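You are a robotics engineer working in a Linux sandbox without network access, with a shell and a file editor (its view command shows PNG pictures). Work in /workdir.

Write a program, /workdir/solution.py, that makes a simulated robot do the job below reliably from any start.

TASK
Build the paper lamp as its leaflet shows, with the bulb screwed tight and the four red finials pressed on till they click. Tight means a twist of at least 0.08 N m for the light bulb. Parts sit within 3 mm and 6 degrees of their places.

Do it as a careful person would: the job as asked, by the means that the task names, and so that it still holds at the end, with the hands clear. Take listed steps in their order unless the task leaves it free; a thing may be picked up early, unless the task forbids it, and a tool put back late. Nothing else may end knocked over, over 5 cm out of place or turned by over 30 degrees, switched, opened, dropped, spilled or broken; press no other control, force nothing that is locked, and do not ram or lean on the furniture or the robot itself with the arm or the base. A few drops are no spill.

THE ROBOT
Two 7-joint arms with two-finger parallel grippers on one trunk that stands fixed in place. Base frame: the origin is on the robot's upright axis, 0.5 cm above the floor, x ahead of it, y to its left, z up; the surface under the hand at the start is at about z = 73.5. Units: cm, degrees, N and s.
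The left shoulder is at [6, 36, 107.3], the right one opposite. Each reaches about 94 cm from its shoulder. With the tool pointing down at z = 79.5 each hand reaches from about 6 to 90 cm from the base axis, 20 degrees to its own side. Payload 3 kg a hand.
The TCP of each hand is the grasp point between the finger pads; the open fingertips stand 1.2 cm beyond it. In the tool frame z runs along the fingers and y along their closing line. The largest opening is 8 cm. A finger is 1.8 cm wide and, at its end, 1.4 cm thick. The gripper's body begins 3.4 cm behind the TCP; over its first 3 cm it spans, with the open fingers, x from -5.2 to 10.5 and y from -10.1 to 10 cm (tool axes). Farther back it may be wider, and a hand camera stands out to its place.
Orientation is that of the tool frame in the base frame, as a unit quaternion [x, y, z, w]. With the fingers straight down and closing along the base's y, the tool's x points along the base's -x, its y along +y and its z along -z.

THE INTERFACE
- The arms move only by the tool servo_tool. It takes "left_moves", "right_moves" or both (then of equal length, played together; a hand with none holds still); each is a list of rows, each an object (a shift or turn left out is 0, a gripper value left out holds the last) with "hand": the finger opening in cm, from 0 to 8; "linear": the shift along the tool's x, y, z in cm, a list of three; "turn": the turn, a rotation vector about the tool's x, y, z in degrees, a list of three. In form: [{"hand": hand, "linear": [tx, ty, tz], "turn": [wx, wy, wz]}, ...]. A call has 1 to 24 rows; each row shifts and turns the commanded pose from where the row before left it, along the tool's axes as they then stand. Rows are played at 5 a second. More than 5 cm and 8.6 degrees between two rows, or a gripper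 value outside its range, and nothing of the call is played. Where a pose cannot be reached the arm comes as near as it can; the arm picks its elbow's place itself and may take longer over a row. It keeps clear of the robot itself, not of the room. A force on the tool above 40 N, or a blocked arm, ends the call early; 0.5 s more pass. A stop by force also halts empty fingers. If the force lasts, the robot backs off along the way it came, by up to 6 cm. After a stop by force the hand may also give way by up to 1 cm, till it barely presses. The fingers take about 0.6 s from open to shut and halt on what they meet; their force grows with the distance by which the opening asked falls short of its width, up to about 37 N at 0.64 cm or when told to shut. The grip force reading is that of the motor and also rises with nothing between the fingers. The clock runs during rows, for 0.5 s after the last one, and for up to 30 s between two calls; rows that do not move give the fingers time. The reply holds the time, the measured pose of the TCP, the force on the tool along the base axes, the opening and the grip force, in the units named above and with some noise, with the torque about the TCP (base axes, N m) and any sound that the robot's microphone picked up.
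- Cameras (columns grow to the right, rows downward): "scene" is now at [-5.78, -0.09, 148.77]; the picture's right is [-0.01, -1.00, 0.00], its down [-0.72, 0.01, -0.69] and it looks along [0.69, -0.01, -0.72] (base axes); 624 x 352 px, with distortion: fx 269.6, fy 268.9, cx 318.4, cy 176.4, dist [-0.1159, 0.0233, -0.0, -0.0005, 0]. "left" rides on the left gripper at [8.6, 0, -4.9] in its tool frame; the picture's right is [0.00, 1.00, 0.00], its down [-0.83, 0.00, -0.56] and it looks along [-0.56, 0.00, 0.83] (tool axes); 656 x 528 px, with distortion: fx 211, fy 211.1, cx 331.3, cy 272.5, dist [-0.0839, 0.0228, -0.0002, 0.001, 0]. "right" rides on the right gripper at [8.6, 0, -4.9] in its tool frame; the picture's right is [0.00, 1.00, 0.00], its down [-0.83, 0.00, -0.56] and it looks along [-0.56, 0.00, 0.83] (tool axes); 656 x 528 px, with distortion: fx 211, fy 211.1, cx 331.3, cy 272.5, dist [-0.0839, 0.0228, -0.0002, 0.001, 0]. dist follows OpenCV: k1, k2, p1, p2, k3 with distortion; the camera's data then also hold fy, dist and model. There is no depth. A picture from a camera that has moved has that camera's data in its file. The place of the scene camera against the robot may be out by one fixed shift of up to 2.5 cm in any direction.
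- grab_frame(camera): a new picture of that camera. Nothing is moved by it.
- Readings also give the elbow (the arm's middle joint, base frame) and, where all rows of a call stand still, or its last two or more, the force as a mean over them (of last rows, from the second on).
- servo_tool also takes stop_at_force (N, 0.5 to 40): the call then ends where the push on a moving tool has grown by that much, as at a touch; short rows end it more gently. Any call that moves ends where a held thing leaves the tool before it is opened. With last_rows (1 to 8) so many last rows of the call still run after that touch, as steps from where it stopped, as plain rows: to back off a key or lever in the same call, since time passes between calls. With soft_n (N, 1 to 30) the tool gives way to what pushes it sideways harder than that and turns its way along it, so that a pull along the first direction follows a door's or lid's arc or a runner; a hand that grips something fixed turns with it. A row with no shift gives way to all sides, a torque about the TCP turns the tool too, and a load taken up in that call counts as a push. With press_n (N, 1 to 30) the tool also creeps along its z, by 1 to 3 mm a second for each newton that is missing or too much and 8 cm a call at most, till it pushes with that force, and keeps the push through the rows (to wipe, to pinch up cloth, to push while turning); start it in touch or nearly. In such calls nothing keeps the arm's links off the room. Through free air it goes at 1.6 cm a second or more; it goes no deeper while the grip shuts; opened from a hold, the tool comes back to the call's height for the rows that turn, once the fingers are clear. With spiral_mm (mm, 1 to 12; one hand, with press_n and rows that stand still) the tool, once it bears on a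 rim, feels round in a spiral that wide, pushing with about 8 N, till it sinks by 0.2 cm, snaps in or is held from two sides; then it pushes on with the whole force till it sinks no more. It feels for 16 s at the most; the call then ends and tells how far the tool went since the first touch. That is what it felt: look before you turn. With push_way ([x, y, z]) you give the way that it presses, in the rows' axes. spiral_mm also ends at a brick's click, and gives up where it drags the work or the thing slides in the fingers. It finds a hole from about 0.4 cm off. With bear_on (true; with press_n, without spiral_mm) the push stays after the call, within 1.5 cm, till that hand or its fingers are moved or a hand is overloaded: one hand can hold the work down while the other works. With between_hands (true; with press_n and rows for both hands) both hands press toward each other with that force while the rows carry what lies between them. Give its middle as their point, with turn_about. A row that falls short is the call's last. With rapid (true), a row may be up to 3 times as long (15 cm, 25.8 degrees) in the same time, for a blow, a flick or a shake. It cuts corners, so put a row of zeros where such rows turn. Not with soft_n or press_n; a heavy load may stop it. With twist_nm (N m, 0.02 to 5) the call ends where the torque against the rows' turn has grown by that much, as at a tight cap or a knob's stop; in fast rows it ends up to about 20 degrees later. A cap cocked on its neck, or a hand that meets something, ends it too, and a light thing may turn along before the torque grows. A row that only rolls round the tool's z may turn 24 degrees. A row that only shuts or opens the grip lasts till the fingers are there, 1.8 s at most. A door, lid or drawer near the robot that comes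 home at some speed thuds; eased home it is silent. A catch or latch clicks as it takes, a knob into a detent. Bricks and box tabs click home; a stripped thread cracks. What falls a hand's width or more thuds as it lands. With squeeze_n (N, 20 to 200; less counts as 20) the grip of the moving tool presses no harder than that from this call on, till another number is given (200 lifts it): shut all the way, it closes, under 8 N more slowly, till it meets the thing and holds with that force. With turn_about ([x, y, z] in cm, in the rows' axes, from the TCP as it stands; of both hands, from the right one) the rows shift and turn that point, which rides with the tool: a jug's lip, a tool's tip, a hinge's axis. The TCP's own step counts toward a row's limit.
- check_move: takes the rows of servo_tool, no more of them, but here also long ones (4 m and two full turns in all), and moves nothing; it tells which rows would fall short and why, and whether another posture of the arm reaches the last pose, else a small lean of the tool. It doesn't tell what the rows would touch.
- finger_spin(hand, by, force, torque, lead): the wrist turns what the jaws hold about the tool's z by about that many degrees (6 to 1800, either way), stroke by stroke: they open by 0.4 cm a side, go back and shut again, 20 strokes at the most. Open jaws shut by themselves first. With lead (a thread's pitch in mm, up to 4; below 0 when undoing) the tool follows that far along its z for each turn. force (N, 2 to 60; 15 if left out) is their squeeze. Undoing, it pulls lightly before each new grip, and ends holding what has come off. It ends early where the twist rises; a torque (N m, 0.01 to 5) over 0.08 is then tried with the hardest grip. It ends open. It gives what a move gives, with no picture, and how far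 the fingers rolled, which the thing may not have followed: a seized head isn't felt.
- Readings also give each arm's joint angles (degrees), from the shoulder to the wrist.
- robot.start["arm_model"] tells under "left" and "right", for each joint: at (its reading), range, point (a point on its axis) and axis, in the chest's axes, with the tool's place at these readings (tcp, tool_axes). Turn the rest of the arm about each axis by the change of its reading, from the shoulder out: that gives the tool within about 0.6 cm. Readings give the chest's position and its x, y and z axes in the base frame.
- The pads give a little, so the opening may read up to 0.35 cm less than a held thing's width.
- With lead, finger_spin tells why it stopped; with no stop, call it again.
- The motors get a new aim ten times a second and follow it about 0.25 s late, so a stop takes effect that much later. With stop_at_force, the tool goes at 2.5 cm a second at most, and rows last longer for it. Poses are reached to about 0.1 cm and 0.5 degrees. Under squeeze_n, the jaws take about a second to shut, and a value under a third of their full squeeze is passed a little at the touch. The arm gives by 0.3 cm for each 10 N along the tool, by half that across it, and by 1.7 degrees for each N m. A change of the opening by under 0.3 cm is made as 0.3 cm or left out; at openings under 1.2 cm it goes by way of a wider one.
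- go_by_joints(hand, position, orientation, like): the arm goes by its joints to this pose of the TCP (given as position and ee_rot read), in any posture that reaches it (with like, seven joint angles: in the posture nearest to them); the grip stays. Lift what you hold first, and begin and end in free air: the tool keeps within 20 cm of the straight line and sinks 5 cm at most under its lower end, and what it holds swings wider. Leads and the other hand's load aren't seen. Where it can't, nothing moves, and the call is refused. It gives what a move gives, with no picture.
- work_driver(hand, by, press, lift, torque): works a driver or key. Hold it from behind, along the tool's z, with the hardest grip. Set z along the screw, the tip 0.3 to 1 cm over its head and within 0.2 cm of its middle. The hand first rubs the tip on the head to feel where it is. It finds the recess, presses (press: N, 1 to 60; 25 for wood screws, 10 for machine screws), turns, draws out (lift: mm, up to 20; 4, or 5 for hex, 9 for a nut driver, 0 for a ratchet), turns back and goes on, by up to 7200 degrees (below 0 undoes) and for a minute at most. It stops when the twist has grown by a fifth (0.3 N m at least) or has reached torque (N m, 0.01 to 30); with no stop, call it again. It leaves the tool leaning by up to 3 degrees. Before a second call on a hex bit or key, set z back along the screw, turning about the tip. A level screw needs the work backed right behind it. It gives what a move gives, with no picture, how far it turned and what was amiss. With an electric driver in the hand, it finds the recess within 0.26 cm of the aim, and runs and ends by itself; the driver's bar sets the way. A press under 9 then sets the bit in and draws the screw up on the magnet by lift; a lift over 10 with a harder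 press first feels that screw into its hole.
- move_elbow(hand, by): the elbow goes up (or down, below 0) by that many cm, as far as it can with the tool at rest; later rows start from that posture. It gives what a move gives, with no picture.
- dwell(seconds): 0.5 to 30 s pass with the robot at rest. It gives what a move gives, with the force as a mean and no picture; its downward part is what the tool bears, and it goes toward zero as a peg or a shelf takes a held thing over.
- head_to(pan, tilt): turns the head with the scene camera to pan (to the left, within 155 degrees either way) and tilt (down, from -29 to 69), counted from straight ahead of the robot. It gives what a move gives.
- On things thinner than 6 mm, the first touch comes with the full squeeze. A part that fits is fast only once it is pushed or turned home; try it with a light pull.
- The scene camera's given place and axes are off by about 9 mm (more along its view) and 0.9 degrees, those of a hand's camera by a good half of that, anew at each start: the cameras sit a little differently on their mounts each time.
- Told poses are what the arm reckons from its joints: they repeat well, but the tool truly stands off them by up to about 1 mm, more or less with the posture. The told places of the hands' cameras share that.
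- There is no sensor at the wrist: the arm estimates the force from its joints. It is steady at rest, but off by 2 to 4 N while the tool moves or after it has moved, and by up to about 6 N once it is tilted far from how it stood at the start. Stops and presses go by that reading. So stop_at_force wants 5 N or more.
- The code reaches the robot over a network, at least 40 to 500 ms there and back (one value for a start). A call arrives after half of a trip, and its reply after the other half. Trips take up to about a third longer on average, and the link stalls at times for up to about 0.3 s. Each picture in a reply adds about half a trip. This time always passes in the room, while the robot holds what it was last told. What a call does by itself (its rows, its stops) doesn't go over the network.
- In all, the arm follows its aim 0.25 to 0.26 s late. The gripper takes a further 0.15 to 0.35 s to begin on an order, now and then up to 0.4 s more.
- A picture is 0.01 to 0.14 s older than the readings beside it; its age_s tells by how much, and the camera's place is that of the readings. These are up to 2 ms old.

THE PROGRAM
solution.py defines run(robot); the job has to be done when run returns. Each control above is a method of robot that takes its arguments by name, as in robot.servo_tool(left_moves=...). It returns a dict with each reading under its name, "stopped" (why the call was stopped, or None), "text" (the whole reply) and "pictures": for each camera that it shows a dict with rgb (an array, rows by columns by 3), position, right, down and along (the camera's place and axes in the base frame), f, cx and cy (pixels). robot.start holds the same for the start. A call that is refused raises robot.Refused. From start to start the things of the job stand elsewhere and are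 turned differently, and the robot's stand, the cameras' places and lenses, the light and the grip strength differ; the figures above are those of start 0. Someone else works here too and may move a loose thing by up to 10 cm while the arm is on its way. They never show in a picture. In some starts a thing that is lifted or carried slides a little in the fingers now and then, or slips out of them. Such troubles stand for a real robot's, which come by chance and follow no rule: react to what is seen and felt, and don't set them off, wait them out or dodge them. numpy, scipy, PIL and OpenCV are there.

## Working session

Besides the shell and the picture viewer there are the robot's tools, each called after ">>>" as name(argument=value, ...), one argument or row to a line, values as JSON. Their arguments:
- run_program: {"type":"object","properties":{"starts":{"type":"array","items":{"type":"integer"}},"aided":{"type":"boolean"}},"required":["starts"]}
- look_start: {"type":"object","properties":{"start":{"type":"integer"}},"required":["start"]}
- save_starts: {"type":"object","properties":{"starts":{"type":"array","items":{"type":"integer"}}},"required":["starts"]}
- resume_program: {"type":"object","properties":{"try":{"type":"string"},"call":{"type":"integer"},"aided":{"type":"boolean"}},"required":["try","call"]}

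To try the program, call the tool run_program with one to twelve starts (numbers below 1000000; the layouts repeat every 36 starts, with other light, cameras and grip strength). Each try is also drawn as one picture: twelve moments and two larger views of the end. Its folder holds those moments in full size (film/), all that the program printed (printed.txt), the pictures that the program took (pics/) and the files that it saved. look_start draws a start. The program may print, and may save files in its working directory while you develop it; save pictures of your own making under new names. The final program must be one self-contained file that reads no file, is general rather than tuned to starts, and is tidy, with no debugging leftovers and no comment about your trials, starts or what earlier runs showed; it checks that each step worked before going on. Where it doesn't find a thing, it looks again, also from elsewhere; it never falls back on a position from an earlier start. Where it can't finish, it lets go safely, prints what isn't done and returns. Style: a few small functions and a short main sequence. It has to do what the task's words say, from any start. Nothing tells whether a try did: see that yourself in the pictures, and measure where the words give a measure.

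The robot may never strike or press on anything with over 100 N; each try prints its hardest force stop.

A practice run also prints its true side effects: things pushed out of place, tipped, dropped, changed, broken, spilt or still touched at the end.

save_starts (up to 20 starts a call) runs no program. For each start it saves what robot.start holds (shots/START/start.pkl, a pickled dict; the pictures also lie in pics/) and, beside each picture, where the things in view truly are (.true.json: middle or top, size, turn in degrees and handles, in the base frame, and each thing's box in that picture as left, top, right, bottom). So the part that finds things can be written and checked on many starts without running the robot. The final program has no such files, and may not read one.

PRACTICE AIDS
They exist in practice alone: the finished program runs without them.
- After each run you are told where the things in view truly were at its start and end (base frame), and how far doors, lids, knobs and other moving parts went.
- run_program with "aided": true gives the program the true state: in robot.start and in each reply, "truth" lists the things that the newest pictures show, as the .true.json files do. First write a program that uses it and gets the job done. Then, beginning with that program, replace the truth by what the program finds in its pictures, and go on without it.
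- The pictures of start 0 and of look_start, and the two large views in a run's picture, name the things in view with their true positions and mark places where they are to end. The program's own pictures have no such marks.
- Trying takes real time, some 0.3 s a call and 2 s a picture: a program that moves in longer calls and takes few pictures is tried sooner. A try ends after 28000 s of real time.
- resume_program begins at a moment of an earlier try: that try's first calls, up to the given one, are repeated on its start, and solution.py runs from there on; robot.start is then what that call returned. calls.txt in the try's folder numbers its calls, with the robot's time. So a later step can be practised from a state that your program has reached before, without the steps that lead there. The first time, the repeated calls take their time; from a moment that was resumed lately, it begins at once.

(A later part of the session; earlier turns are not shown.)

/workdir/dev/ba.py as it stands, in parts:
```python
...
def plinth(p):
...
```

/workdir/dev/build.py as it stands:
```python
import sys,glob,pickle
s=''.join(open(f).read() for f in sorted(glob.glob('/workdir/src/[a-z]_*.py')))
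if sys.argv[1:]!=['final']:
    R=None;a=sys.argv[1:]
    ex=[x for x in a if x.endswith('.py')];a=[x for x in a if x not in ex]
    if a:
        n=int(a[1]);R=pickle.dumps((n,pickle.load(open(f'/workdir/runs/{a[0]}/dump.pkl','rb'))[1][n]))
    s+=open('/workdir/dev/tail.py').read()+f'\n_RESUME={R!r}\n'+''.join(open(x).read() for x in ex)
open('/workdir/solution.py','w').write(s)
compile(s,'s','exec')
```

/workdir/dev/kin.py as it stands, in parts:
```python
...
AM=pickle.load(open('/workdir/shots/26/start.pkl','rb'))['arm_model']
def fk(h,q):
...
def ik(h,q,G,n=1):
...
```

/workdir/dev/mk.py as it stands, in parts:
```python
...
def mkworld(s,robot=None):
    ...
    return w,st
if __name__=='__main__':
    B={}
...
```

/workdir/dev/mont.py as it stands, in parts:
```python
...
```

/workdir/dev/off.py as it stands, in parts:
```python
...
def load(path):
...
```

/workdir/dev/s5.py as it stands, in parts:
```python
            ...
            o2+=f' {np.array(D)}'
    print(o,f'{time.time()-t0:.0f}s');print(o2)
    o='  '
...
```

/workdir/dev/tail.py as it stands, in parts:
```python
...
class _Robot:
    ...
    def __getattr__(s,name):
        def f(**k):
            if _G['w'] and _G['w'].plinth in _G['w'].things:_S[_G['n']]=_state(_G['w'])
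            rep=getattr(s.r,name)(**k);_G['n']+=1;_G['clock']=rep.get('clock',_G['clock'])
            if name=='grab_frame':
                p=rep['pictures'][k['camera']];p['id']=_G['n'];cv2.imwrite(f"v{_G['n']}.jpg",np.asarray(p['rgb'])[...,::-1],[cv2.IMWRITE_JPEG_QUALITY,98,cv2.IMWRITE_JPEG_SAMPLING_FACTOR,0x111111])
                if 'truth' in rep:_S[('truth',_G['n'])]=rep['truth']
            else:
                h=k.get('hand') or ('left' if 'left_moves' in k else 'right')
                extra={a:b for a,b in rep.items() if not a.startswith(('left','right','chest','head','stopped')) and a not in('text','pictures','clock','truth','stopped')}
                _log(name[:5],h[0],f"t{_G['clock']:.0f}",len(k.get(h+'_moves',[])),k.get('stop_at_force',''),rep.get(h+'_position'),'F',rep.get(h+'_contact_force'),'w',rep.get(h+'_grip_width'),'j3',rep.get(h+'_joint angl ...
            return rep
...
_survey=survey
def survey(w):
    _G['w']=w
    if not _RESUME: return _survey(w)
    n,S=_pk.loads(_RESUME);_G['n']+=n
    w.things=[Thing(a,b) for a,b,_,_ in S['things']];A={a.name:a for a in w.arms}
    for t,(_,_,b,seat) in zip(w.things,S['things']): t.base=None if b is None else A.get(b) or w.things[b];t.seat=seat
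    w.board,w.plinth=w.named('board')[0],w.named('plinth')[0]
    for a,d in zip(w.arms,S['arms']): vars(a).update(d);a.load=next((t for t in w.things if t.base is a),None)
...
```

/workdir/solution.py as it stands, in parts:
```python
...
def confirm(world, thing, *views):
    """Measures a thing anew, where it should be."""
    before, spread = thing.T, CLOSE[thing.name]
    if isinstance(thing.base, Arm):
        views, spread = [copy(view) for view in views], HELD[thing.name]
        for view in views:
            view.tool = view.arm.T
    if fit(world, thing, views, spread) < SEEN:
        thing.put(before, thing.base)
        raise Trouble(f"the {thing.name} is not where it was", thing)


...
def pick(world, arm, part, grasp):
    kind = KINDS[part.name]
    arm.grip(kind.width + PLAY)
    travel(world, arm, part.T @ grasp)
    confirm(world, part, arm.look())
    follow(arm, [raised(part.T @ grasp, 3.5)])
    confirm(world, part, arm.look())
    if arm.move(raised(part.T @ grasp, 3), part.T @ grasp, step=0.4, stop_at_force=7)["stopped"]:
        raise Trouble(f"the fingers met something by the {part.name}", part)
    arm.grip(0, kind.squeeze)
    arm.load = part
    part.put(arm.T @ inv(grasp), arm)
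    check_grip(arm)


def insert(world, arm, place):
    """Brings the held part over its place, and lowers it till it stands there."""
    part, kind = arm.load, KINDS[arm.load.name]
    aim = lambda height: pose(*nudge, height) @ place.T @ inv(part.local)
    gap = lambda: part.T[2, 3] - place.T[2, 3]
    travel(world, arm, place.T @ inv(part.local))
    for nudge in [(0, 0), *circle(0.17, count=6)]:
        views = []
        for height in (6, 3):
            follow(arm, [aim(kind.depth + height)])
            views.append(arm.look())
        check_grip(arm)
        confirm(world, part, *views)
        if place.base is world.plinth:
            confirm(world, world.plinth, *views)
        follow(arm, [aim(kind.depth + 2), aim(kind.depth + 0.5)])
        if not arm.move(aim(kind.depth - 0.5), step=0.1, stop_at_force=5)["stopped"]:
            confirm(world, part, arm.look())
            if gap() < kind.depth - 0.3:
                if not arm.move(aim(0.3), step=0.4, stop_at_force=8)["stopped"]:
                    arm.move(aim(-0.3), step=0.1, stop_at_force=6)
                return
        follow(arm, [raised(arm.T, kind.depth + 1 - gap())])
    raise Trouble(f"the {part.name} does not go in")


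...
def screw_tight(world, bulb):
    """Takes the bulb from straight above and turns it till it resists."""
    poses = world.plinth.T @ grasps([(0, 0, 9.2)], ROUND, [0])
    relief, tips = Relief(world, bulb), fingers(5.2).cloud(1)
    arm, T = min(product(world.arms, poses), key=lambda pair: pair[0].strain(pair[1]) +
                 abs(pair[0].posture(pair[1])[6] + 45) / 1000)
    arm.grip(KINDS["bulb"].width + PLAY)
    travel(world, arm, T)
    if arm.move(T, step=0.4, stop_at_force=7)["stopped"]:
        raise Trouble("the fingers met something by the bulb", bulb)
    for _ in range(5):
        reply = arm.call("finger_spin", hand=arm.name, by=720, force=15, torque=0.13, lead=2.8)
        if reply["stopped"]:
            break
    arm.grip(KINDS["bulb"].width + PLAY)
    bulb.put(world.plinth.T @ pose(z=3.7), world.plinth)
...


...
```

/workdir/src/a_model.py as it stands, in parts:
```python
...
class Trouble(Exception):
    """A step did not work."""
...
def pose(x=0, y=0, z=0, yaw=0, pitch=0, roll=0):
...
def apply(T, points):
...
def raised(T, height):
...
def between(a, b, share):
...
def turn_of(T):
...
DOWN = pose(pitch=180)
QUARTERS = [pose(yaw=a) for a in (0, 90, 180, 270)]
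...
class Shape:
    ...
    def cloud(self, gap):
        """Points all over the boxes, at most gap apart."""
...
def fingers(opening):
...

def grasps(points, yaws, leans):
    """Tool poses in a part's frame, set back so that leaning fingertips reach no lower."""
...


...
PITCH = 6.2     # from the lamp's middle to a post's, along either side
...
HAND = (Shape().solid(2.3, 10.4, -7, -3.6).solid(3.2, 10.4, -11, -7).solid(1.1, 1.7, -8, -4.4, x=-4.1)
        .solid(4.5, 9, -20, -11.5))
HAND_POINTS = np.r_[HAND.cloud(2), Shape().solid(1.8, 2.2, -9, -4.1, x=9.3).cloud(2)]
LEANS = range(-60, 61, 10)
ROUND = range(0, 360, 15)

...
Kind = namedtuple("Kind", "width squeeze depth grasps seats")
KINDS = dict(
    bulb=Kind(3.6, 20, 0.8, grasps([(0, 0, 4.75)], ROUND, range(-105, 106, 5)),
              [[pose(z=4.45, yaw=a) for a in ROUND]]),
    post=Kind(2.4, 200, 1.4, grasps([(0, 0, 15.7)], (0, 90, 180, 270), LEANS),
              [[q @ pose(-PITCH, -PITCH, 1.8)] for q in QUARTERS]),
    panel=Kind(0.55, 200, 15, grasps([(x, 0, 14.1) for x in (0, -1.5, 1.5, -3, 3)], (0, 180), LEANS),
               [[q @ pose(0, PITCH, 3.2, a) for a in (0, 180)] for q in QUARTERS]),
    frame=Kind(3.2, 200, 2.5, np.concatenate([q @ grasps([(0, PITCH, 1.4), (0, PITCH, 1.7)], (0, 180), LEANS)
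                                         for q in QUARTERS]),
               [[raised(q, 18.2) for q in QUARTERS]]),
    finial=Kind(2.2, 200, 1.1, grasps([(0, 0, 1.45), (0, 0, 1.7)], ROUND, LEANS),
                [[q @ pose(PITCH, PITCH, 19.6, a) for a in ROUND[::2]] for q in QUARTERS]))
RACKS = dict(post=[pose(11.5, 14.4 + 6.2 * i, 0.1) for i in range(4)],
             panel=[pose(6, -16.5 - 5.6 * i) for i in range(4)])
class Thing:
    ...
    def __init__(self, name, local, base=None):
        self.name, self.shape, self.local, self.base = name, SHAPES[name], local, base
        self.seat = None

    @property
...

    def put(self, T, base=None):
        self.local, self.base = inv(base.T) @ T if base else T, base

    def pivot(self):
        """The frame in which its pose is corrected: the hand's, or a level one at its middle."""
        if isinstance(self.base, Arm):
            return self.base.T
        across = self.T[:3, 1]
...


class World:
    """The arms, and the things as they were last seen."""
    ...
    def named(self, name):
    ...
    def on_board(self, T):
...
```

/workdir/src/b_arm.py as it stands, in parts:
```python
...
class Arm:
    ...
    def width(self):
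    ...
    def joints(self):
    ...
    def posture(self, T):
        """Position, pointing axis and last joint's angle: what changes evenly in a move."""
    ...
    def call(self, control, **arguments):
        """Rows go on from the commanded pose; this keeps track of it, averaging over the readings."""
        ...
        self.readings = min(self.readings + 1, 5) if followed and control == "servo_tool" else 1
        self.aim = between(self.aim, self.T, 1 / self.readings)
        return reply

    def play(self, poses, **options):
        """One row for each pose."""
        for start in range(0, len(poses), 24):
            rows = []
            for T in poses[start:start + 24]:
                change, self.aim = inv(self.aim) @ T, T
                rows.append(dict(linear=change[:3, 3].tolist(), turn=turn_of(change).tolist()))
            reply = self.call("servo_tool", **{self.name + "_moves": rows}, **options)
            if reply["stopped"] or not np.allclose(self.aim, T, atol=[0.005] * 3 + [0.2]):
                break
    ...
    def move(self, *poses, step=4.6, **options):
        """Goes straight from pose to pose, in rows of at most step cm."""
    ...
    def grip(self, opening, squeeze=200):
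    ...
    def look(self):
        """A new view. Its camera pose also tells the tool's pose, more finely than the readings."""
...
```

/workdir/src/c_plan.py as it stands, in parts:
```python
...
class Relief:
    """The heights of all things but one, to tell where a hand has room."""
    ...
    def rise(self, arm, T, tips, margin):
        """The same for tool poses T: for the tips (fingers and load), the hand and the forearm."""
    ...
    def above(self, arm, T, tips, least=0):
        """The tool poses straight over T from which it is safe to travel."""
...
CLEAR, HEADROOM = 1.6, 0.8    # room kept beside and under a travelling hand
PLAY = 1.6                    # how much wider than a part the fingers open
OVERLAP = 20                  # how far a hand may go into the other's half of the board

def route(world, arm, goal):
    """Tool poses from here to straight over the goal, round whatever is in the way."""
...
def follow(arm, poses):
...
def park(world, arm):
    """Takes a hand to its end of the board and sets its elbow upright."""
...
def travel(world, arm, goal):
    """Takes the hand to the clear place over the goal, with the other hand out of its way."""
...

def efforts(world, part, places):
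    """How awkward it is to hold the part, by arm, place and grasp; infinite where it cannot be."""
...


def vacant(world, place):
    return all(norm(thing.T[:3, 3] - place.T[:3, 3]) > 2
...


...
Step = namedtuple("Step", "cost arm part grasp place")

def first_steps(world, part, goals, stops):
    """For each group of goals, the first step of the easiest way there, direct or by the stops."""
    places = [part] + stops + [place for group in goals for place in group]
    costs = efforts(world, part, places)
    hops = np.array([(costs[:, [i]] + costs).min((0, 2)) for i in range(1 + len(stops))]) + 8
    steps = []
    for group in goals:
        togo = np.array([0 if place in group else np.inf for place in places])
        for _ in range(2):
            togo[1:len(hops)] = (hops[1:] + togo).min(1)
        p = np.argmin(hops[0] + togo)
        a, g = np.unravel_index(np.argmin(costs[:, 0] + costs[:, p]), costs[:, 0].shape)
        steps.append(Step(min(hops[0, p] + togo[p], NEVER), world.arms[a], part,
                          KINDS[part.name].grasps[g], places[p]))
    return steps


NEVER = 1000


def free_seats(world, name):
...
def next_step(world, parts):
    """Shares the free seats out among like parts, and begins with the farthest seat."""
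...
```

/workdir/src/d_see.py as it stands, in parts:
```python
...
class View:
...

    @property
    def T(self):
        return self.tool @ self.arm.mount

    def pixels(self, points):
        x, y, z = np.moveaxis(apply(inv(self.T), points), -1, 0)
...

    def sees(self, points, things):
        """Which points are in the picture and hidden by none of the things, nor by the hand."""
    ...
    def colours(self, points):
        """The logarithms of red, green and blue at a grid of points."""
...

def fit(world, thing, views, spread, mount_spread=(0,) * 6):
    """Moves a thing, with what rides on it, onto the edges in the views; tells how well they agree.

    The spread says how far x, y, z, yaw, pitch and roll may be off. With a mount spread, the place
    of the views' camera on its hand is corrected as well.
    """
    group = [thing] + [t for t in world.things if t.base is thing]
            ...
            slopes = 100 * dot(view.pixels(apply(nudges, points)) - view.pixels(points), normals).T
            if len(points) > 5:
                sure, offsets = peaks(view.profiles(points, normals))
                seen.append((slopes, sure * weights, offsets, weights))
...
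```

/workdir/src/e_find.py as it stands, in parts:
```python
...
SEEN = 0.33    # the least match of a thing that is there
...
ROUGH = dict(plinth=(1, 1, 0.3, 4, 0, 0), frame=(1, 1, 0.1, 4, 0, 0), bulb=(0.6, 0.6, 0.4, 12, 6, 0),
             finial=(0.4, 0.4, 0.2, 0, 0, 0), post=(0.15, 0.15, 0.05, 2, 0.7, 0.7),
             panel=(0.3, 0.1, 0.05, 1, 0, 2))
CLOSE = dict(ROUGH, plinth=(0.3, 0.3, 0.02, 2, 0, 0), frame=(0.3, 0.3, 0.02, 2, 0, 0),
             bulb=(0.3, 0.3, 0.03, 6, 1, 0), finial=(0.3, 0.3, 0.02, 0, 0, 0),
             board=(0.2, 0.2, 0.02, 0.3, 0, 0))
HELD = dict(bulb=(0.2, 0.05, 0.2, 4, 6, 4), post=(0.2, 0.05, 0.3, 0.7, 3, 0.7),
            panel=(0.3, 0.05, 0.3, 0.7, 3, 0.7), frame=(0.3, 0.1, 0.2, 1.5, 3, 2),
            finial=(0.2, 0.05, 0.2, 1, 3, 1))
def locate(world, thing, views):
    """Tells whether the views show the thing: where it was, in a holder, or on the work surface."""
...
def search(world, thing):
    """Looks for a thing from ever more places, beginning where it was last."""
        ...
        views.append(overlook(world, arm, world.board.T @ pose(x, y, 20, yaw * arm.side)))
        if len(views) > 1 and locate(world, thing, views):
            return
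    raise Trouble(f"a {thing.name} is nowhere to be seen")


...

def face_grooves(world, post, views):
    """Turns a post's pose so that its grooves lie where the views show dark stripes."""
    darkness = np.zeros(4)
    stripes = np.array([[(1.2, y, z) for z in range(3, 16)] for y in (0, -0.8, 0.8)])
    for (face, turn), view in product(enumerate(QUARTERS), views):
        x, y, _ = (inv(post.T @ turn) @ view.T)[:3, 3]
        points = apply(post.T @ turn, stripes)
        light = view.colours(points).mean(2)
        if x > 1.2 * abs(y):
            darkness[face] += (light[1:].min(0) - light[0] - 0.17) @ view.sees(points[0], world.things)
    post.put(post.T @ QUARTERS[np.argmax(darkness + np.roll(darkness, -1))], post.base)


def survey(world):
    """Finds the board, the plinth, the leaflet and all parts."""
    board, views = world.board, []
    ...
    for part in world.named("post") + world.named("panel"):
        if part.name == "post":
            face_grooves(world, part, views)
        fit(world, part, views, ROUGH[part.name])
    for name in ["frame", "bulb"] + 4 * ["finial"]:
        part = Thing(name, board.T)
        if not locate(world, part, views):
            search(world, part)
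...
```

View /workdir/dev/m.png

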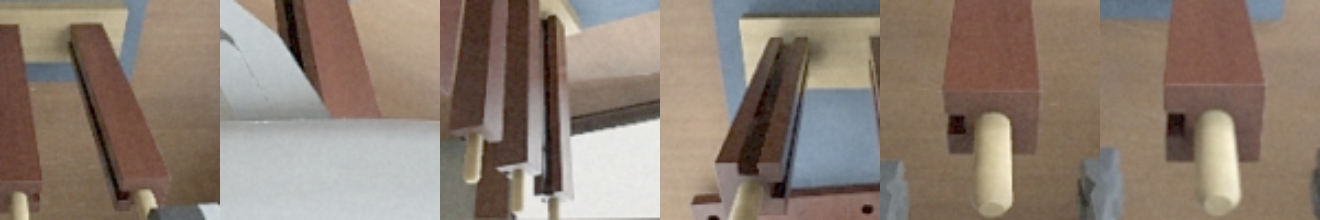

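```bash
cd /workdir && python3 - <<'E'
def sub(p,a,b):
    s=open(p).read();assert s.count(a)==1,(p,a,s.count(a));open(p,'w').write(s.replace(a,b))
def cut(p,a,z,b):
    s=open(p).read();i=s.index(a);j=s.index(z,i) if z else len(s);open(p,'w').write(s[:i]+b+s[j:])
open('dev/ed.py','w').write('''import glob
P=lambda p:glob.glob(f'/workdir/src/{p}_*.py')[0] if len(p)==1 else '/workdir/'+p
def sub(p,a,b):
    p=P(p);s=open(p).read();assert s.count(a)==1,(p,a,s.count(a));open(p,'w').write(s.replace(a,b))
def cut(p,a,z,b):
    p=P(p);s=open(p).read();i=s.index(a);j=s.index(z,i) if z else len(s);open(p,'w').write(s[:i]+b+s[j:])
''')
import sys;sys.path.insert(0,'dev')
from ed import *
cut('a','def grasps(','TABLE =','''def grasps(holds, yaws, leans=range(-60, 61, 10)):
    """Tool poses in a part's frame: each hold, turned round the part and leaning between the jaws."""
    return np.array([pose(yaw=yaw) @ hold @ pose(pitch=lean) @ DOWN
                     for hold, yaw, lean in product(holds, yaws, leans)])


''')
sub('a','LEANS = range(-60, 61, 10)\n','')
cut('a','KINDS = dict(','RACKS =','''KINDS = dict(
    bulb=Kind(3.6, 20, 0.8,
              grasps([pose(z=4.75, roll=a) for a in range(-40, 41, 20)], ROUND, range(-100, 101, 10)),
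              [[pose(z=4.45, yaw=a) for a in ROUND[::2]]]),
    post=Kind(2.4, 200, 1.4, grasps([pose(z=15.7)], (0, 90, 180, 270)),
              [[q @ pose(-PITCH, -PITCH, 1.8)] for q in QUARTERS]),
    panel=Kind(0.58, 200, 15, grasps([pose(x, 0, 14.1) for x in (0, -1.5, 1.5, -3, 3)], (0, 180)),
               [[q @ pose(0, PITCH, 3.2, a) for a in (0, 180)] for q in QUARTERS]),
    frame=Kind(3.2, 200, 2.5, grasps([pose(0, y, z) for y in (PITCH, -PITCH) for z in (1.4, 1.7)], (0, 90, 180, 270)),
               [[raised(q, 18.2) for q in QUARTERS]]),
    finial=Kind(2.1, 200, 1.1, grasps([pose(z=1.45)] + [pose(x, 0, 1.7) for x in (0, -0.5, 0.5)], ROUND),
                [[q @ pose(PITCH, PITCH, 19.6, a) for a in ROUND[::2]] for q in QUARTERS]))
''')
sub('a','        self.seat = None\n','        self.seat, self.lost = None, False\n')
sub('a','''    def put(self, T, base=None):''','''    @property
    def held(self):
        return isinstance(self.base, Arm)

    def put(self, T, base=None):''')
sub('a','        if isinstance(self.base, Arm):\n','        if self.held:\n')
cut('c','def efforts(','def vacant(','''def efforts(world, part, places, grasps):
    """How awkward it is to hold the part, by arm, place and grasp; infinite where it cannot be."""
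    relief = Relief(world, part)
    tips, body = fingers(KINDS[part.name].width + PLAY).cloud(1), part.shape.cloud(1.5)
    costs = np.full((2, len(places), len(grasps)), np.inf)
    for (a, arm), (p, place) in product(enumerate(world.arms), enumerate(places)):
        T = place.T @ grasps
        some = np.flatnonzero((T[:, 2, 2] < -0.45) & (abs(T[:, 2, 1]) < 0.45) & (arm.strain(T) < 1)
                              & (arm.side * world.on_board(place.T)[1] > -OVERLAP))
        some = some[relief.depth(apply(T[some], tips), 0.2) < -0.1]
        some = some[relief.rise(arm, T[some], tips, 0.2) < -0.1]
        T, ready = T[some], T[some] @ READY
        lift = relief.depth(apply(place.T, body), CLEAR) + HEADROOM
        strain = np.maximum(arm.strain(relief.above(arm, T, tips, lift)), arm.strain(relief.above(arm, ready, tips)))
        cost = 6 * (1 + T[:, 2, 2]) + 4 * abs(T[:, 2, 1]) + 2 * strain.clip(0) ** 4
        cost += 1.5 * (relief.rise(arm, T, tips, 0.8) > -0.1)
        costs[a, p, some] = np.where((relief.rise(arm, ready, tips, 0.2) < 0) & (strain < 0.96), cost, np.inf)
    return costs + 0.3 * abs(grasps[:, :3, 3]).sum(1) + 8 * grasps[:, 2, 1] ** 2


def usable_grasps(part):
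    """The grasps that keep the part off the gripper's body, after the one that it is held in."""
    grasps = KINDS[part.name].grasps
    inside = apply(inv(grasps), part.shape.cloud(0.8))
    hits = np.any([((inside > low) & (inside < high)).all(2).any(1) for low, high in HAND.boxes], 0)
    return np.array([inv(part.local)] * part.held + list(grasps[~hits]))


''')
sub('c','OVERLAP = 20 ','READY = pose(z=-2.8)          # where the fingers come from, and go back to\nOVERLAP = 20 ')
cut('c','def first_steps(','NEVER = 1000','''def first_steps(world, part, goals, stops):
    """For each group of goals, the first step of the easiest way there, direct or by the stops."""
    places, grasps = [part] + stops + [place for group in goals for place in group], usable_grasps(part)
    costs = efforts(world, part, places, grasps)
    if part.held:
        costs[:, 0] = np.inf
        costs[world.arms.index(part.base), 0, 0] = 0
    hops = np.array([(costs[:, [i]] + costs).min((0, 2)) for i in range(1 + len(stops))]) + 8
    steps = []
    for group in goals:
        togo = np.array([0 if place in group else np.inf for place in places])
        for _ in range(2):
            togo[1:len(hops)] = (hops[1:] + togo).min(1)
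        p = np.argmin(hops[0] + togo)
        a, g = np.unravel_index(np.argmin(costs[:, 0] + costs[:, p]), costs[:, 0].shape)
        steps.append(Step(min(hops[0, p] + togo[p], NEVER), world.arms[a], part, grasps[g], places[p]))
    return steps


''')
cut('e','def face_grooves(','def survey(','''def face_grooves(world, post, views):
    """Turns a post's pose so that its grooves lie where the views show dark stripes and notches."""
    marks = [(1.2, z) for z in range(4, 16, 2)] + [(0.88, 16.4), (0.98, 16.4)]
    marks = np.array([[(x, y, z) for x, z in marks] for y in (0, -0.8, 0.8)])
    darkness = np.zeros(4)
    for (face, turn), view in product(enumerate(QUARTERS), views):
        x, y, z = sight = ((inv(post.T @ turn) @ view.T)[:3, 3] - marks[0]).T
        points = apply(post.T @ turn, marks)
        seen = view.sees(points[0], world.things) & np.where(marks[0, :, 2] < 16, x > 1.2 * abs(y), z > 4)
        light = view.colours(points).mean(2)
        darkness[face] += (light[1:].min(0) - light[0] - 0.2).clip(-0.2, 0.3) @ (seen / norm(sight, axis=0) ** 3)
    post.put(post.T @ QUARTERS[np.argmax(darkness + np.roll(darkness, -1))], post.base)


''')
sub('e','''        if part.name == "post":
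            face_grooves(world, part, views)
        fit(world, part, views, ROUGH[part.name])
''','''        fit(world, part, views, ROUGH[part.name])
        if part.name == "post":
            face_grooves(world, part, views)
''')
E
cat > dev/plantest.py <<'E'
"""plantest.py STARTS [kinds]: the program's motions on a kinematic robot with true poses"""
import off
from off import *
from mk import mkworld
import kin
B=pickle.load(open('/workdir/dev/bulbs.pkl','rb'))
class Fake:
    class Refused(Exception):pass
    def init(s,w):
        s.w=w;s.q={a.name:np.array(a.joints) for a in w.arms};s.T={a.name:a.T for a in w.arms};s.width={'left':8,'right':8}
        s.ey=-99;s.lim=99;s.j3=0;s.miss=0;s.rows=0;s.ez=999;s.gap=999
    def reply(s,h,stopped=None,**k):
        T=s.T[h];return {h+'_position':T[:3,3].copy(),h+'_ee_rot':Rotation.from_matrix(T[:3,:3]).as_quat(),h+'_joint angles':s.q[h],h+'_grip_width':s.width[h],h+'_contact_force':[0,0,0],h+'_elbow':kin.fk(h,s.q[h])[1][3],'stopped':stopped,'text':'','heard':'snap',**k}
    def check(s,h):
        T,P,_=kin.fk(h,s.q[h]);s.miss=max(s.miss,norm((T-s.T[h])[:3,3]))
        s.ey=max(s.ey,apply(inv(s.w.board.T),P[2:5])[:,1].max());s.j3=max(s.j3,abs(s.q[h][2]));s.ez=min(s.ez,P[3,2])
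        r=np.array(kin.AM[h]['range']);m=np.minimum(s.q[h]-r[:,0],r[:,1]-s.q[h])
        if m.min()<s.lim:s.lim=m.min();s.lj=m.argmin()+1
    def servo_tool(s,left_moves=None,right_moves=None,**k):
        h='left' if left_moves else 'right'
        for r in left_moves or right_moves:
            if 'hand' in r: s.width[h]=r['hand'] or KINDS[s.kind].width;continue
            D=pose(*r['linear']);D[:3,:3]=Rotation.from_rotvec(r['turn'],degrees=True).as_matrix()
            s.T[h]=s.T[h]@D;s.rows+=1
            if norm(r['linear'])>.15 or norm(r['turn'])>1: s.q[h]=kin.ik(h,s.q[h],s.T[h]);s.check(h)
        return s.reply(h)
    def go_by_joints(s,hand,position,orientation,like): s.q[hand]=kin.ik(hand,like,s.T[hand],10);s.check(hand);return s.reply(hand)
    def finger_spin(s,hand,**k): return s.reply(hand,'the twist at the wrist rose to the torque asked for',**{'fingers rolled':900})
def quiet(s):
    off.fit=lambda *a,**k:1.0;off.face_grooves=lambda *a:None;Arm.look=lambda a:types.SimpleNamespace(arm=a,tool=a.T)
_tr=off.transfer
def transfer(w,st):
    ln=lambda T:round(np.degrees(np.arccos(min(1,-T[2,2]))));a,b=ln(st.part.T@st.grasp),ln(st.place.T@st.grasp)
    R=st.arm.robot
    if R.kind!=st.part.name:R.o+=' |'+st.part.name[:2]
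    R.kind=st.part.name;sk=round(np.degrees(np.arcsin(abs(st.grasp[2,1]))))
    R.o+=f" {st.arm.name[0]}{a}"+f"/{b}"*(abs(a-b)>2)+f"s{sk}"*(sk>3)+'*'*(st.place.seat is None)
    _tr(w,st)
off.transfer=transfer
def setup(s):
    R=Fake();w,st=mkworld(s,R);R.init(w);R.o=f'{s}';R.kind=None;quiet(s)
    w.named('bulb')[0].put(B[s][0]);w.named('leaflet')[0].put(B[s][1])
    for a in w.arms: follow(a,[raised(a.T,112-a.T[2,3]),pose(50,20*a.side,112)@DOWN])
    return w,R
if __name__=='__main__':
  for s in eval(sys.argv[1]):
    w,R=setup(s);t0=time.time()
    for name in ['prep']*hasattr(off,'make_room')+list(KINDS):
        for k in range(9):
            parts=[t for t in w.things if t.name==name and t.seat is None]
            try:
                if name[:2] not in (sys.argv[2:]+[name])[0]: raise Trouble('')
                if name=='prep':off.make_room(w)
                if not parts:break
                transfer(w,next_step(w,parts))
            except Trouble as e:
                if str(e):R.o+=f' FAIL({name[:2]}:{str(e)[-14:]})'
                if name=='prep':break
                for p,g in zip(parts,free_seats(w,name)): p.put(g[0].T,w.plinth);p.seat=g[0].seat
                for a in w.arms:a.load=None
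                break
    print(R.o,f'|| ey{R.ey:.0f} j{R.j3:.0f}'+f' lim{R.lj}:{R.lim:.0f}'*bool(R.lim<8)+f' miss{R.miss:.1f}'*bool(R.miss>.2),f'{time.time()-t0:.0f}s',flush=True)
E
cat > src/f_handle.py <<'E'
# ---------------------------------------------------------------- handling

def confirm(world, thing, views, focus=None):
    """Measures a thing anew. If it is gone or has moved much, the step has to be planned again."""
    before, pivot = thing.T, thing.pivot()
    if fit(world, thing, views, (HELD if thing.held else CLOSE)[thing.name]) < SEEN:
        thing.put(before, thing.base)
        if not thing.held:
            thing.lost = True
            raise Trouble(f"the {thing.name} is not where it was")
    elif focus is not None:
        fit(world, thing, views, (0.1, 0.1, 0.05, 0.3, 0, 0), focus=focus)
    elif thing.name == "post" and not thing.held:
        face_grooves(world, thing, views)
    change = inv(pivot) @ thing.T @ inv(before) @ pivot
    if norm(change[:3, 3]) > 0.8 or norm(turn_of(change)) > 12:
        raise Trouble(f"the {thing.name} has shifted")


def confirm_load(world, arm, views):
    """The same for what a hand holds, which stays put in the views while the hand moves."""
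    views = [copy(view) for view in views]
    for view in views:
        view.tool = arm.T
    confirm(world, arm.load, views)


def reach(world, arm, part, grasp):
    """Puts the open fingers round a part."""
    arm.grip(KINDS[part.name].width + PLAY)
    travel(world, arm, part.T @ grasp @ READY)
    confirm(world, part, [arm.look()])
    follow(arm, [part.T @ grasp @ READY])
    confirm(world, part, [arm.look()])
    T = part.T @ grasp
    if arm.move(T @ READY, T, step=0.4, stop_at_force=7)["stopped"]:
        raise Trouble(f"the fingers met something by the {part.name}")


def pick(world, arm, part, grasp):
    reach(world, arm, part, grasp)
    arm.grip(0, KINDS[part.name].squeeze)
    miss = inv(arm.T) @ part.T @ grasp    # the jaws centre the part, but only across themselves
    part.put(arm.T @ pose(miss[0, 3], 0, miss[2, 3], pitch=turn_of(miss)[1]) @ inv(grasp), arm)
    arm.load = part
    arm.check_load()
    follow(arm, [Relief(world, part).above(arm, arm.aim, arm.tips(), 2)])


def take_aim(world, arm, place, depth, views):
    """Measures the held part and the way into its place, from both sides and from straight above."""
    relief, T = Relief(world, arm.load), raised(place.T @ inv(arm.load.local), depth + 3)
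    for side in (3, -3, 0):
        spot = relief.above(arm, T @ pose(y=side), arm.tips())
        if not side or arm.strain(spot) < 0.96:
            follow(arm, route(world, arm, spot))
            views.append(arm.look())
    confirm_load(world, arm, views)
    confirm(world, place.base, views, focus=raised(place.T, depth)[:3, 3])


def insert(world, arm, place):
    """Brings the held part over its place and lowers it, each time a little aside if it meets a rim."""
    part = arm.load
    depth = KINDS[part.name].depth if place.base is world.plinth else 1.6
    gap = lambda: part.T[2, 3] - place.T[2, 3]
    views = [arm.look()]
    confirm_load(world, arm, views)
    travel(world, arm, place.T @ inv(part.local))
    for attempt in range(14):
        take_aim(world, arm, place, depth, [] if attempt else views)
        nudge = pose(yaw=137.5 * attempt)[:3, 0] * 0.11 * attempt ** 0.5
        T = pose(*nudge) @ place.T @ inv(part.local)
        follow(arm, [raised(T, depth + 2), raised(T, depth + 0.6)])
        for height, step, force in (depth - 0.5, 0.1, 5), (0.3, 0.4, 8), (-0.3, 0.1, 6):
            if arm.move(raised(T, height), step=step, stop_at_force=force)["stopped"] or gap() > height + 0.3:
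                break
        if gap() < 0.65:
            return
        follow(arm, [raised(T, depth + 1)])
    raise Trouble(f"the {part.name} does not go in")


def press_home(arm):
    """Presses the held finial down, ever harder, till it clicks."""
    start = arm.T
    for force in (15, 25, 35):
        reply = arm.move(raised(start, -4), step=0.12, stop_at_force=force)
        follow(arm, [raised(start, arm.T[2, 3] - start[2, 3])])
        if any(sound in str(reply.get("heard")) for sound in ("snap", "click")):
            return
    raise Trouble("a finial does not click")


def withdraw(world, arm):
    follow(arm, [arm.aim @ READY, Relief(world).above(arm, arm.aim @ READY, arm.tips())])


def release(world, arm, place):
    part, arm.load = arm.load, None
    arm.grip(arm.width + PLAY)
    part.put(place.T, place.base)
    withdraw(world, arm)
    confirm(world, part, [arm.look()])
    if place.base is world.plinth:
        part.put(place.T, place.base)


def screw_tight(world, bulb):
    """Takes the bulb from straight above and turns it till it resists."""
    upright = grasps([pose(z=4.75)], ROUND, [0])
    costs = efforts(world, bulb, [bulb], upright)[:, 0]
    costs += [abs(arm.posture(bulb.T @ upright)[:, 6] + 45) / 200 + 0.2 * arm.parked for arm in world.arms]
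    a, g = np.unravel_index(costs.argmin(), costs.shape)
    arm = world.arms[a]
    reach(world, arm, bulb, upright[g])
    for _ in range(5):
        reply = arm.call("finger_spin", hand=arm.name, by=720, force=15, torque=0.13, lead=2.8)
        if reply["stopped"]:
            break
    arm.grip(KINDS["bulb"].width + PLAY)
    bulb.put(world.plinth.T @ pose(z=3.7), world.plinth)
    withdraw(world, arm)
    confirm(world, world.plinth, [arm.look()])
    if "torque" not in str(reply["stopped"]):
        raise Trouble("the bulb does not get tight")


def transfer(world, step):
    _, arm, part, grasp, place = step
    if not part.held:
        pick(world, arm, part, grasp)
    insert(world, arm, place)
    if place.seat is not None and part.name == "finial":
        press_home(arm)
    release(world, arm, place)
    if place.seat is not None and part.name == "bulb":
        screw_tight(world, part)
    part.seat = place.seat


def install(world, name):
    """Seats all parts of a kind. After a mishap it finds what is lost and plans anew."""
    mishaps = 0
    while parts := [part for part in world.named(name) if part.seat is None]:
        try:
            for thing in [thing for thing in world.things if thing.lost]:
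                search(world, thing)
            transfer(world, next_step(world, [part for part in parts if part.held] or parts))
        except Trouble as trouble:
            mishaps += 1
            if mishaps > 8:
                raise
            print(f"Trying again: {trouble}.")


def run(robot):
    world = World(robot)
    survey(world)
    for name in KINDS:
        install(world, name)
    for arm in world.arms:
        park(world, arm)
E
python3 - <<'E'
import sys;sys.path.insert(0,'/workdir/dev')
from ed import *
sub('b','''        self.aim = between(self.aim, self.T, 1 / self.readings)
        return reply
''','''        self.aim = between(self.aim, self.T, 1 / self.readings)
        self.check_load()
        return reply

    def check_load(self):
        part = self.load
        if part and abs(self.width - KINDS[part.name].width) > 0.1 + 0.25 * KINDS[part.name].width ** 0.5:
            part.put(part.T)
            part.lost, self.load = True, None
            self.grip(min(max(self.opening, self.width) + PLAY, 8))
            raise Trouble(f"the {part.name} is not in the {self.name} hand")
''')
sub('d','def fit(world, thing, views, spread, mount_spread=(0,) * 6):','def fit(world, thing, views, spread, mount_spread=(0,) * 6, focus=None):')
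sub('d','''    of the views' camera on its hand is corrected as well.
''','''    of the views' camera on its hand is corrected as well. Edges near a focus count the most.
''')
sub('d','''            if len(points) > 5:
''','''            if focus is not None:
                weights = weights * 5 / (1 + norm(points - focus, axis=1) ** 2 / 25) ** 2
            if len(points) > 5:
''')
sub('e','''        if len(views) > 1 and locate(world, thing, views):
''','''        if len(views) > 1 and locate(world, thing, views):
            thing.lost = False
''')
sub('e','post=(0.15, 0.15, 0.05, 2, 0.7, 0.7)','post=(0.15, 0.15, 0.05, 2, 0, 0)')
sub('e','post=(0.2, 0.05, 0.3, 0.7, 3, 0.7)','post=(0.1, 0.05, 0.3, 0.3, 2, 0.5)')
sub('e','panel=(0.3, 0.05, 0.3, 0.7, 3, 0.7)','panel=(0.05, 0.03, 0.3, 0.3, 2, 0.5)')
E
cd dev; (python3 plantest.py "range(0,18)" > p1.txt 2>&1 & python3 plantest.py "range(18,36)" > p2.txt 2>&1; wait); cat p1.txt p2.txt
```

```text
Still running in the background as job /tmp/bash_jobs.1000/955c53305b8c (pid 4307).
```

```bash
cd /workdir/dev; cat p1.txt p2.txt
```

```text
0 |bu l17/60 |po l10 l10 l0 l0 |pa r10 r10 r10 r10 |fr l0 |fi r20 l0 r10 r0 || ey46 j49 48s
1 |bu r26/50 |po l10 l0 l0 l0 |pa l20 r10 r20 r0 |fr l0 |fi l10 r10 r0 r0 || ey41 j61 lim6:0 miss0.8 41s
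2 |bu l37/40 |po l0 l10 l0 l0 |pa r20 r0 r0 r0 |fr l0 |fi r0 r0 r0 r0 || ey50 j81 lim4:5 50s
3 |bu r17/62s20 |po l10 l0 l0 l0 |pa l10 r20 r30 r10 |fr l0 |fi l0 r0 r10 || ey40 j978 lim1:-1577 miss94.3 27s
4 |bu l37/30 |po l0 l0 l0 l0 |pa l10 r0 r10 r0 |fr l0 |fi l10 r0 r0 FAIL(fi:al to its seat) || ey43 j53 121s
5 |bu l18/62s20 |po l0 l0 l0 l0 |pa l10 r0 r10 r0 |fr l0 |fi r10 r10 r0 r0 || ey48 j82 lim7:-101 49s
6 |bu r27/50 |po l10 l20 l10 l10 |pa r10 r10 r0 r0 |fr l0 |fi r10 r0 r0 r0 || ey49 j68 43s
7 |bu r37/40 |po l10 l0 l0 l0 |pa l10 r0 r10 r0 |fr l0 |fi r10 l0 r0 r0 || ey43 j52 48s
8 FAIL(bu:lb to its seat) |po l10 l30 l10 l10 |pa r20 r0 r0 r0 |fr l0 |fi r10 r0 l0 r0 || ey43 j43 lim4:3 49s
9 |bu r4* r36/40 |po l30 l10 l10 l10 |pa r10* r20 r20 r10 FAIL(pa:el to its seat) |fr l0 |fi l10 r0 r10 FAIL(fi:al to its seat) || ey53 j52 93s
18 |bu l27/50 |po l0 l0 l0 l0 |pa l10 r10 r20 r10 |fr l0 |fi l0 r0 l0 || ey40 j69 lim6:8 29s
19 |bu l6* l36/40 |po l0 l0 l0 l0 |pa l10 r10 r20 r0 |fr l0 |fi l20 l0 r0 r0 || ey41 j48 lim7:8 45s
20 |bu l17/60 |po l10 l0 l0 l0 |pa r30* r30 l0 r30 FAIL(pa:el to its seat) |fr l0 |fi r40 l0 r10 r20 || ey47 j65 lim5:-50 39s
21 |bu r13s20* r36/40 |po l20 l20 l20 l10 |pa r20 r0 r0 r0 |fr l0 |fi r10 r10 r0 r0 || ey48 j119 46s
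22 |bu l26/50 |po l0 l0 l0 l0 |pa r10 r0 r0 r0 |fr l0 |fi r0 r20 r0 r0 || ey51 j184 lim1:-33 57s
23 FAIL(bu:lb to its seat) |po l0 l0 l0 l0 |pa r20 r0 r0 r0 |fr l0 |fi r20 r0 r0 || ey41 j40 lim7:3 49s
24 |bu r17/50 |po l10* l20* r20 r10 l10 l50 |pa r30 r10 r10 r0 |fr l10 |fi r20 r10 r0 r0 || ey51 j53 40s
25 |bu l37/40 |po l0 l0 l0 l0 |pa l20 r10 r20 r0 |fr l0 |fi l0 l0 r0 l0 || ey53 j122 lim4:8 46s
26 FAIL(bu:lb to its seat) |po l0 l0 l0 l0 |pa r0 r0 r0 r20 |fr l0 |fi r0 r0 r0 r30 || ey41 j53 54s
27 |bu r37/40 |po l20 l10 l10 l10 |pa r10 r0 r0 r0 |fr l0 |fi r0 r10 r0 l0 || ey41 j47 lim7:7 47s
28 |bu l13* l36/40 |po l0 l0 l0 l0 |pa r0 r0 r0 r0 |fr l0 |fi r20 r0 l50 || ey44 j62 lim4:8 49s
```

```bash
cd /workdir; kill -- -$(cat /tmp/bash_jobs.1000/955c53305b8c/pid); cut -c1-200 runs/013_start26/printed.txt | head -30; echo; cut -c1-200 runs/014_start20/printed.txt | tail -14; grep -h -B1 "go_by" runs/022*/log.txt | grep -v fit | cut -c1-100 | head -12; cd dev; python3 -c "
import kin;print(kin.AM['left']['range'])"; tail -n +11 p1.txt; tail -n +12 p2.txt
```

```text
[  68.76   25.09  101.02    0.01   -0.     -1.   -170.04] [-47.9, 41.4, 71.3, 100.8, -41.9, 69.2, -144.7]
[  61.07   28.07  102.77    0.     -0.     -1.   -127.98] [  61.07   28.1   102.77   -0.     -0.01   -1.   -128.17] [-69.0, 24.0, 82.8, 118.9, -27.1, 60.9, -109.1] None
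[ 53.38  31.05 104.51   0.    -0.    -1.   -85.92] [ 53.39  30.99 104.48   0.     0.    -1.   -85.74] [-107.0, 24.1, 117.0, 133.6, -25.0, 60.0, -66.6] None
[ 45.69  34.02 106.25   0.    -0.    -1.   -43.85] [ 49.42  32.46 105.19   0.01   0.01  -1.   -64.62] [-123.1, 27.9, 131.3, 140.3, -24.6, 61.0, -45.2] stopped in row 5 (left hand): the arm was blocked
[ 38.    37.   108.     0.     0.    -1.    -1.79] [ 47.21  33.2  105.75   0.01   0.01  -1.   -52.02] [-127.8, 32.1, 135.5, 143.4, -25.7, 62.9, -31.2] stopped in row 4 (left hand): the arm was blocked

[] None
[] None
[] None
[] None
[] None
[] None
[] None
[] None
[] None
[] None
[74] servo l t171 1  [59.53, 33.55, 105.93] F [1.3, -0.7, 0.1] w 5.16 j3 20.6  
[75] go_by l t173 0  [59.53, 33.54, 105.93] F [1.3, -0.6, 0.1] w 5.16 j3 20.6  
--
[110] servo l t337 17  [59.55, 33.53, 105.86] F [2.0, -2.0, -0.3] w 4.0 j3 21.3  
[111] go_by l t338 0  [59.56, 33.52, 105.86] F [1.9, -2.2, -0.4] w 4.0 j3 21.3  
--
[155] servo l t409 17  [59.69, 33.52, 105.82] F [0.0, -1.2, 0.4] w 4.0 j3 23.0  
[156] go_by l t411 0  [59.57, 33.5, 105.9] F [0.5, -1.3, 0.6] w 4.0 j3 23.0  
--
[179] servo l t455 15  [59.61, 33.57, 105.91] F [2.4, -1.1, -0.7] w 4.0 j3 18.5  
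[180] go_by l t456 0  [59.61, 33.54, 105.9] F [2.4, -1.1, -0.7] w 4.0 j3 18.5  
--
[[-164.0, 164.0], [-99.0, 99.0], [-164.0, 164.0], [6.0, 174.0], [-164.0, 164.0], [-33.0, 179.0], [-209.0, 119.0]]
29 |bu l10s40* l27/50 |po l0 l0 l0 l0 |pa r0 r0 r0 r0 |fr l0 |fi r0 r0 FAIL(fi:al to its seat) || ey47 j67 lim7:-120 92s
```

```bash
cd /workdir; tail -32 runs/014_start20/solution.py | cut -c1-220; python3 - <<'E'
import pickle,numpy as np
np.set_printoptions(precision=0,suppress=True,linewidth=200)
L=pickle.load(open('runs/014_start20/el.pkl','rb'))
for i,(h,t,c,T,q,e,st) in enumerate(L):
    if t!='m' or (i+1<len(L) and L[i+1][1]!='m'):print(h[0],t,round(c,1),np.array(q),np.array(e),st)
E
grep -h -B1 "go_by" runs/02[01]*/log.txt runs/019*/log.txt runs/022_start[567]/log.txt | grep -v fit | awk '{print $2,$NF}' | tr '\n' ' '
```

```text
            for place in groups[-1]:
                place.seat = number
    return groups


def next_step(world, parts):
    """Shares the free seats out among like parts, and begins with the farthest seat."""
    goals = free_seats(world, parts[0].name)
    for relay in (False, True):
        table = [first_steps(world, part, goals, rests(world, part) if relay else []) for part in parts]
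        pairs = zip(*linear_sum_assignment([[step.cost for step in row] for row in table]))
        steps = [table[i][j] for i, j in pairs if table[i][j].cost < NEVER]
        if len(steps) == len(parts) or relay and steps:
            return max(steps, key=lambda step: (step.place.seat is None, step.place.T[0, 3]))
    raise Trouble(f"no hand can bring a {parts[0].name} to its seat")


import types,pickle
def run(robot):
    rd=dict(robot.start);L=[]
    for a in (Arm(robot,rd,'right',-1),Arm(robot,rd,'left',1)):
        s=a.side
        def log(tag):L.append((a.name,tag,rd['clock'],a.T,rd[a.name+'_joint angles'],rd[a.name+'_elbow'],rd['stopped']))
        def go(n,x,y,z,roll,ax=0,ay=0):
            for T in a.tool(np.linspace(a.posture(a.T),[x,y*s,z,ax,ay*s,-1,roll],n+1))[1:]: a.move(T);log('m')
        def el(by):
            r=a.call('move_elbow',hand=a.name,by=by);log('e');print([l for l in r['text'].split('\n') if 'elbow' in l and 'left_' not in l and 'right_' not in l],r['stopped'])
        log('s');go(1,55,20,108,0)
        go(4,55,20,108,-180);a.play([{}]*10);log('w');go(4,55,20,108,0);go(2,55,20,108,90);el(30);go(2,55,20,108,-45);el(30)
        if s>0: go(2,40,25,108,0);el(30);el(-3);el(-3);break
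        go(3,65,-5,105,-45);go(3,78,30,100,-150);go(3,45,20,110,-150);el(30);go(3,60,10,105,-90,.8);go(3,60,10,105,-90,0,.8);go(4,60,10,105,-90,0,-.8);el(30);go(3,40,36,108,0);el(30)
    pickle.dump(L,open('el.pkl','wb'))
r s 0.0 [-18. -22.  -4. 142.  -2.  59. -21.] [  2. -35. 140.] None
r m 11.9 [  10.   -6.    8.  124.    1.   62. -180.] [ 11. -34. 140.] None
r w 15.1 [  10.   -6.    8.  124.    1.   62. -180.] [ 11. -34. 140.] None
r m 29.6 [ -1.  -6.  19. 124.   2.  62.  88.] [ 10. -33. 140.] None
r e 30.8 [ -1.  -6.  19. 124.   2.  62.  88.] [ 11. -33. 140.] None
r m 36.4 [  6.  -6.  12. 124.   1.  62. -46.] [ 11. -34. 140.] None
r e 37.6 [  6.  -6.  12. 124.   1.  62. -46.] [ 10. -34. 140.] None
r m 53.6 [ -14.  -28.   33.  138.   16.   67. -163.] [ -1. -30. 138.] None
r e 55.1 [  -5.  -26.   25.  138.   12.   66. -160.] [ -1. -32. 139.] None
r m 73.2 [-112.  -10.  128.  118.   56.   58. -125.] [ 16. -29. 137.] None
r e 74.4 [-112.  -10.  128.  118.   56.   58. -125.] [ 16. -29. 137.] None
r m 80.9 [-136.   49.  142.  151.  -29.   73.   26.] [ -4. -53. 133.] None
r e 82.7 [-160.   40.  162.  153.  -12.   67.   11.] [ -7. -43. 136.] None
l s 82.7 [ -5. -18.  -1. 144.  -0.  54.  -5.] [  4.  36. 140.] None
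l m 94.9 [  15.   -6.    3.  124.    1.   62. -180.] [ 11.  34. 140.] None
l w 97.9 [  15.   -6.    3.  124.    1.   62. -180.] [ 11.  34. 140.] None
l m 112.3 [  3.  -6.  14. 124.   2.  62.  89.] [ 10.  34. 140.] None
l e 113.7 [  3.  -6.  14. 124.   2.  62.  88.] [ 11.  34. 140.] None
l m 119.4 [ 10.  -6.   8. 124.   1.  61. -46.] [ 11.  34. 140.] None
l e 120.7 [ 10.  -6.   8. 124.   1.  62. -45.] [ 11.  34. 140.] None
l m 124.3 [  5. -35.  12. 150.   8.  65.  -7.] [ -6.  35. 138.] None
l e 125.6 [  5. -35.  12. 150.   8.  65.  -7.] [ -6.  35. 138.] None
l e 127.5 [-23. -43.  36. 149.  26.  70. -23.] [ -7.  25. 135.] None
l e 129.1 [-35. -50.  45. 148.  34.  75. -30.] [ -8.  19. 132.] None
servo -11.2 go_by -1.0  -- servo 19.0 go_by 1.7  -- servo 10.9 go_by 0.4  -- servo 13.4 go_by 5.5  -- servo 28.1 go_by 0.2 
```

```bash
cd /workdir; cat > dev/t_gb.py <<'E'
def run(robot):
    w=World(robot);a=w.arms[1];J=lambda:' '.join(f'{v:.0f}' for v in a.joints[:3])
    def gb(T,j3):
        _, lift, twist, bend, _, tilt, _ = a.joints
        way = T[:2, 3] - a.shoulder[:2];h = -a.side * np.degrees(np.arctan2(way[1], way[0]));t=a.reading['clock']
        r=a.call("go_by_joints", hand=a.name, position=T[:3, 3].tolist(),orientation=Rotation.from_matrix(T[:3, :3]).as_quat().tolist(),like=[h-j3, lift, j3, bend, 0, tilt, a.posture(T)[6]])
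        print(f'gb{j3}:',J(),f"{r['clock']-t:.1f}s",end=' | ');return r
    follow(a,[raised(a.T,112-a.T[2,3])])
    for x in(50,54,56,58,61,65):
        T=pose(42,-30,110)@DOWN;follow(a,[T]);gb(T,25)
        T=pose(x,-30,110)@DOWN;follow(a,[T]);print(x,J(),end=' | ');r=gb(T,0);print()
    print([l for l in r['text'].split('\n') if not l.startswith(('left','right_','chest','head'))])
    gb(pose(55,-10,110,60)@DOWN,0);gb(pose(56,-30,110,-60)@DOWN,0);gb(pose(56,-30,110,-60)@DOWN,50);gb(pose(56,-30,110,-60)@DOWN,20);gb(pose(56,-30,110,-60)@DOWN,0)
E
python3 dev/build.py dev/t_gb.py
```

```text
(no output)
```

>>> run_program(
  starts=[20],
  aided=true,
)

```text
start 20: the program ran to its end; ended at 58 s after 30 calls; force stops 0; side effects: none; picture: runs/023_start20/film.png
truly, at the start (base frame, cm): lamp plinth middle [72.0, 21.0, 77.0], turned -77.0 degrees; grooved post middle [72.0, 54.8, 83.9], turned -77.0 degrees; grooved post middle [73.3, 48.8, 83.9], turned 13.0 degrees; grooved post middle [74.7, 42.7, 83.9], turned 13.0 degrees; grooved post middle [76.1, 36.7, 83.9], turned -77.0 degrees; paper panel middle [77.7, 5.1, 81.8], turned -167.0 degrees; paper panel middle [78.9, -0.4, 81.8], turned -167.0 degrees; paper panel middle [80.2, -5.8, 81.8], turned -167.0 degrees; paper panel middle [81.4, -11.3, 81.8], turned -167.0 degrees; top frame middle [51.5, 51.7, 75.0], turned 25.0 degrees; light bulb middle [51.7, 37.1, 75.8], turned -80.0 degrees; red finial middle [58.2, -7.0, 75.6], turned 124.0 degrees; red finial middle [54.6, 18.4, 75.6], turned 130.0 degrees; red finial middle [67.4, -5.0, 75.6], turned -10.0 degrees; red finial middle [71.9, -14.3, 75.6], turned 25.0 degrees; blue work board middle [68.1, 20.1, 74.7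], turned -77.0 degrees
truly, at the end (base frame, cm): lamp plinth middle [72.0, 21.0, 77.0], turned -77.0 degrees; grooved post middle [72.0, 54.8, 83.9], turned -77.0 degrees; grooved post middle [73.3, 48.8, 83.9], turned 13.0 degrees; grooved post middle [74.7, 42.7, 83.9], turned 13.0 degrees; grooved post middle [76.1, 36.7, 83.9], turned -77.0 degrees; paper panel middle [77.7, 5.1, 81.8], turned -167.0 degrees; paper panel middle [78.9, -0.4, 81.8], turned -167.0 degrees; paper panel middle [80.2, -5.8, 81.8], turned -167.0 degrees; paper panel middle [81.4, -11.3, 81.8], turned -167.0 degrees; top frame middle [51.5, 51.7, 75.0], turned 25.0 degrees; light bulb middle [51.7, 37.1, 75.8], turned -80.0 degrees; red finial middle [58.2, -7.0, 75.6], turned 124.0 degrees; red finial middle [54.6, 18.4, 75.6], turned 130.0 degrees; red finial middle [67.4, -5.0, 75.6], turned -10.0 degrees; red finial middle [71.9, -14.3, 75.6], turned 25.0 degrees; blue work board middle [68.1, 20.1, 74.7], turned -77.0 degrees
gb25: -7 -35 15 1.2s | 50 -9 -20 16 | gb0: 7 -19 0 1.7s | 
gb25: -8 -35 15 1.7s | 54 -11 -13 17 | gb0: 6 -12 1 1.6s | 
gb25: -8 -35 15 1.6s | 56 -11 -9 17 | gb0: 3 -9 4 1.9s | 
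gb25: -8 -35 15 1.6s | 58 -11 -6 17 | gb0: -0 -5 7 1.7s | 
gb25: -8 -35 15 1.7s | 61 -11 -0 18 | gb0: -11 -0 18 1.6s | 
gb25: -7 -35 14 1.2s | 65 -10 7 16 | gb0: -1 7 7 1.6s | 
['clock: 46.0']
gb0: 10 -0 18 2.1s | gb0: -4 -9 10 3.5s | gb50: -39 -12 44 2.3s | gb20: -13 -9 19 2.0s | gb0: 2 -9 5 1.7s |
```

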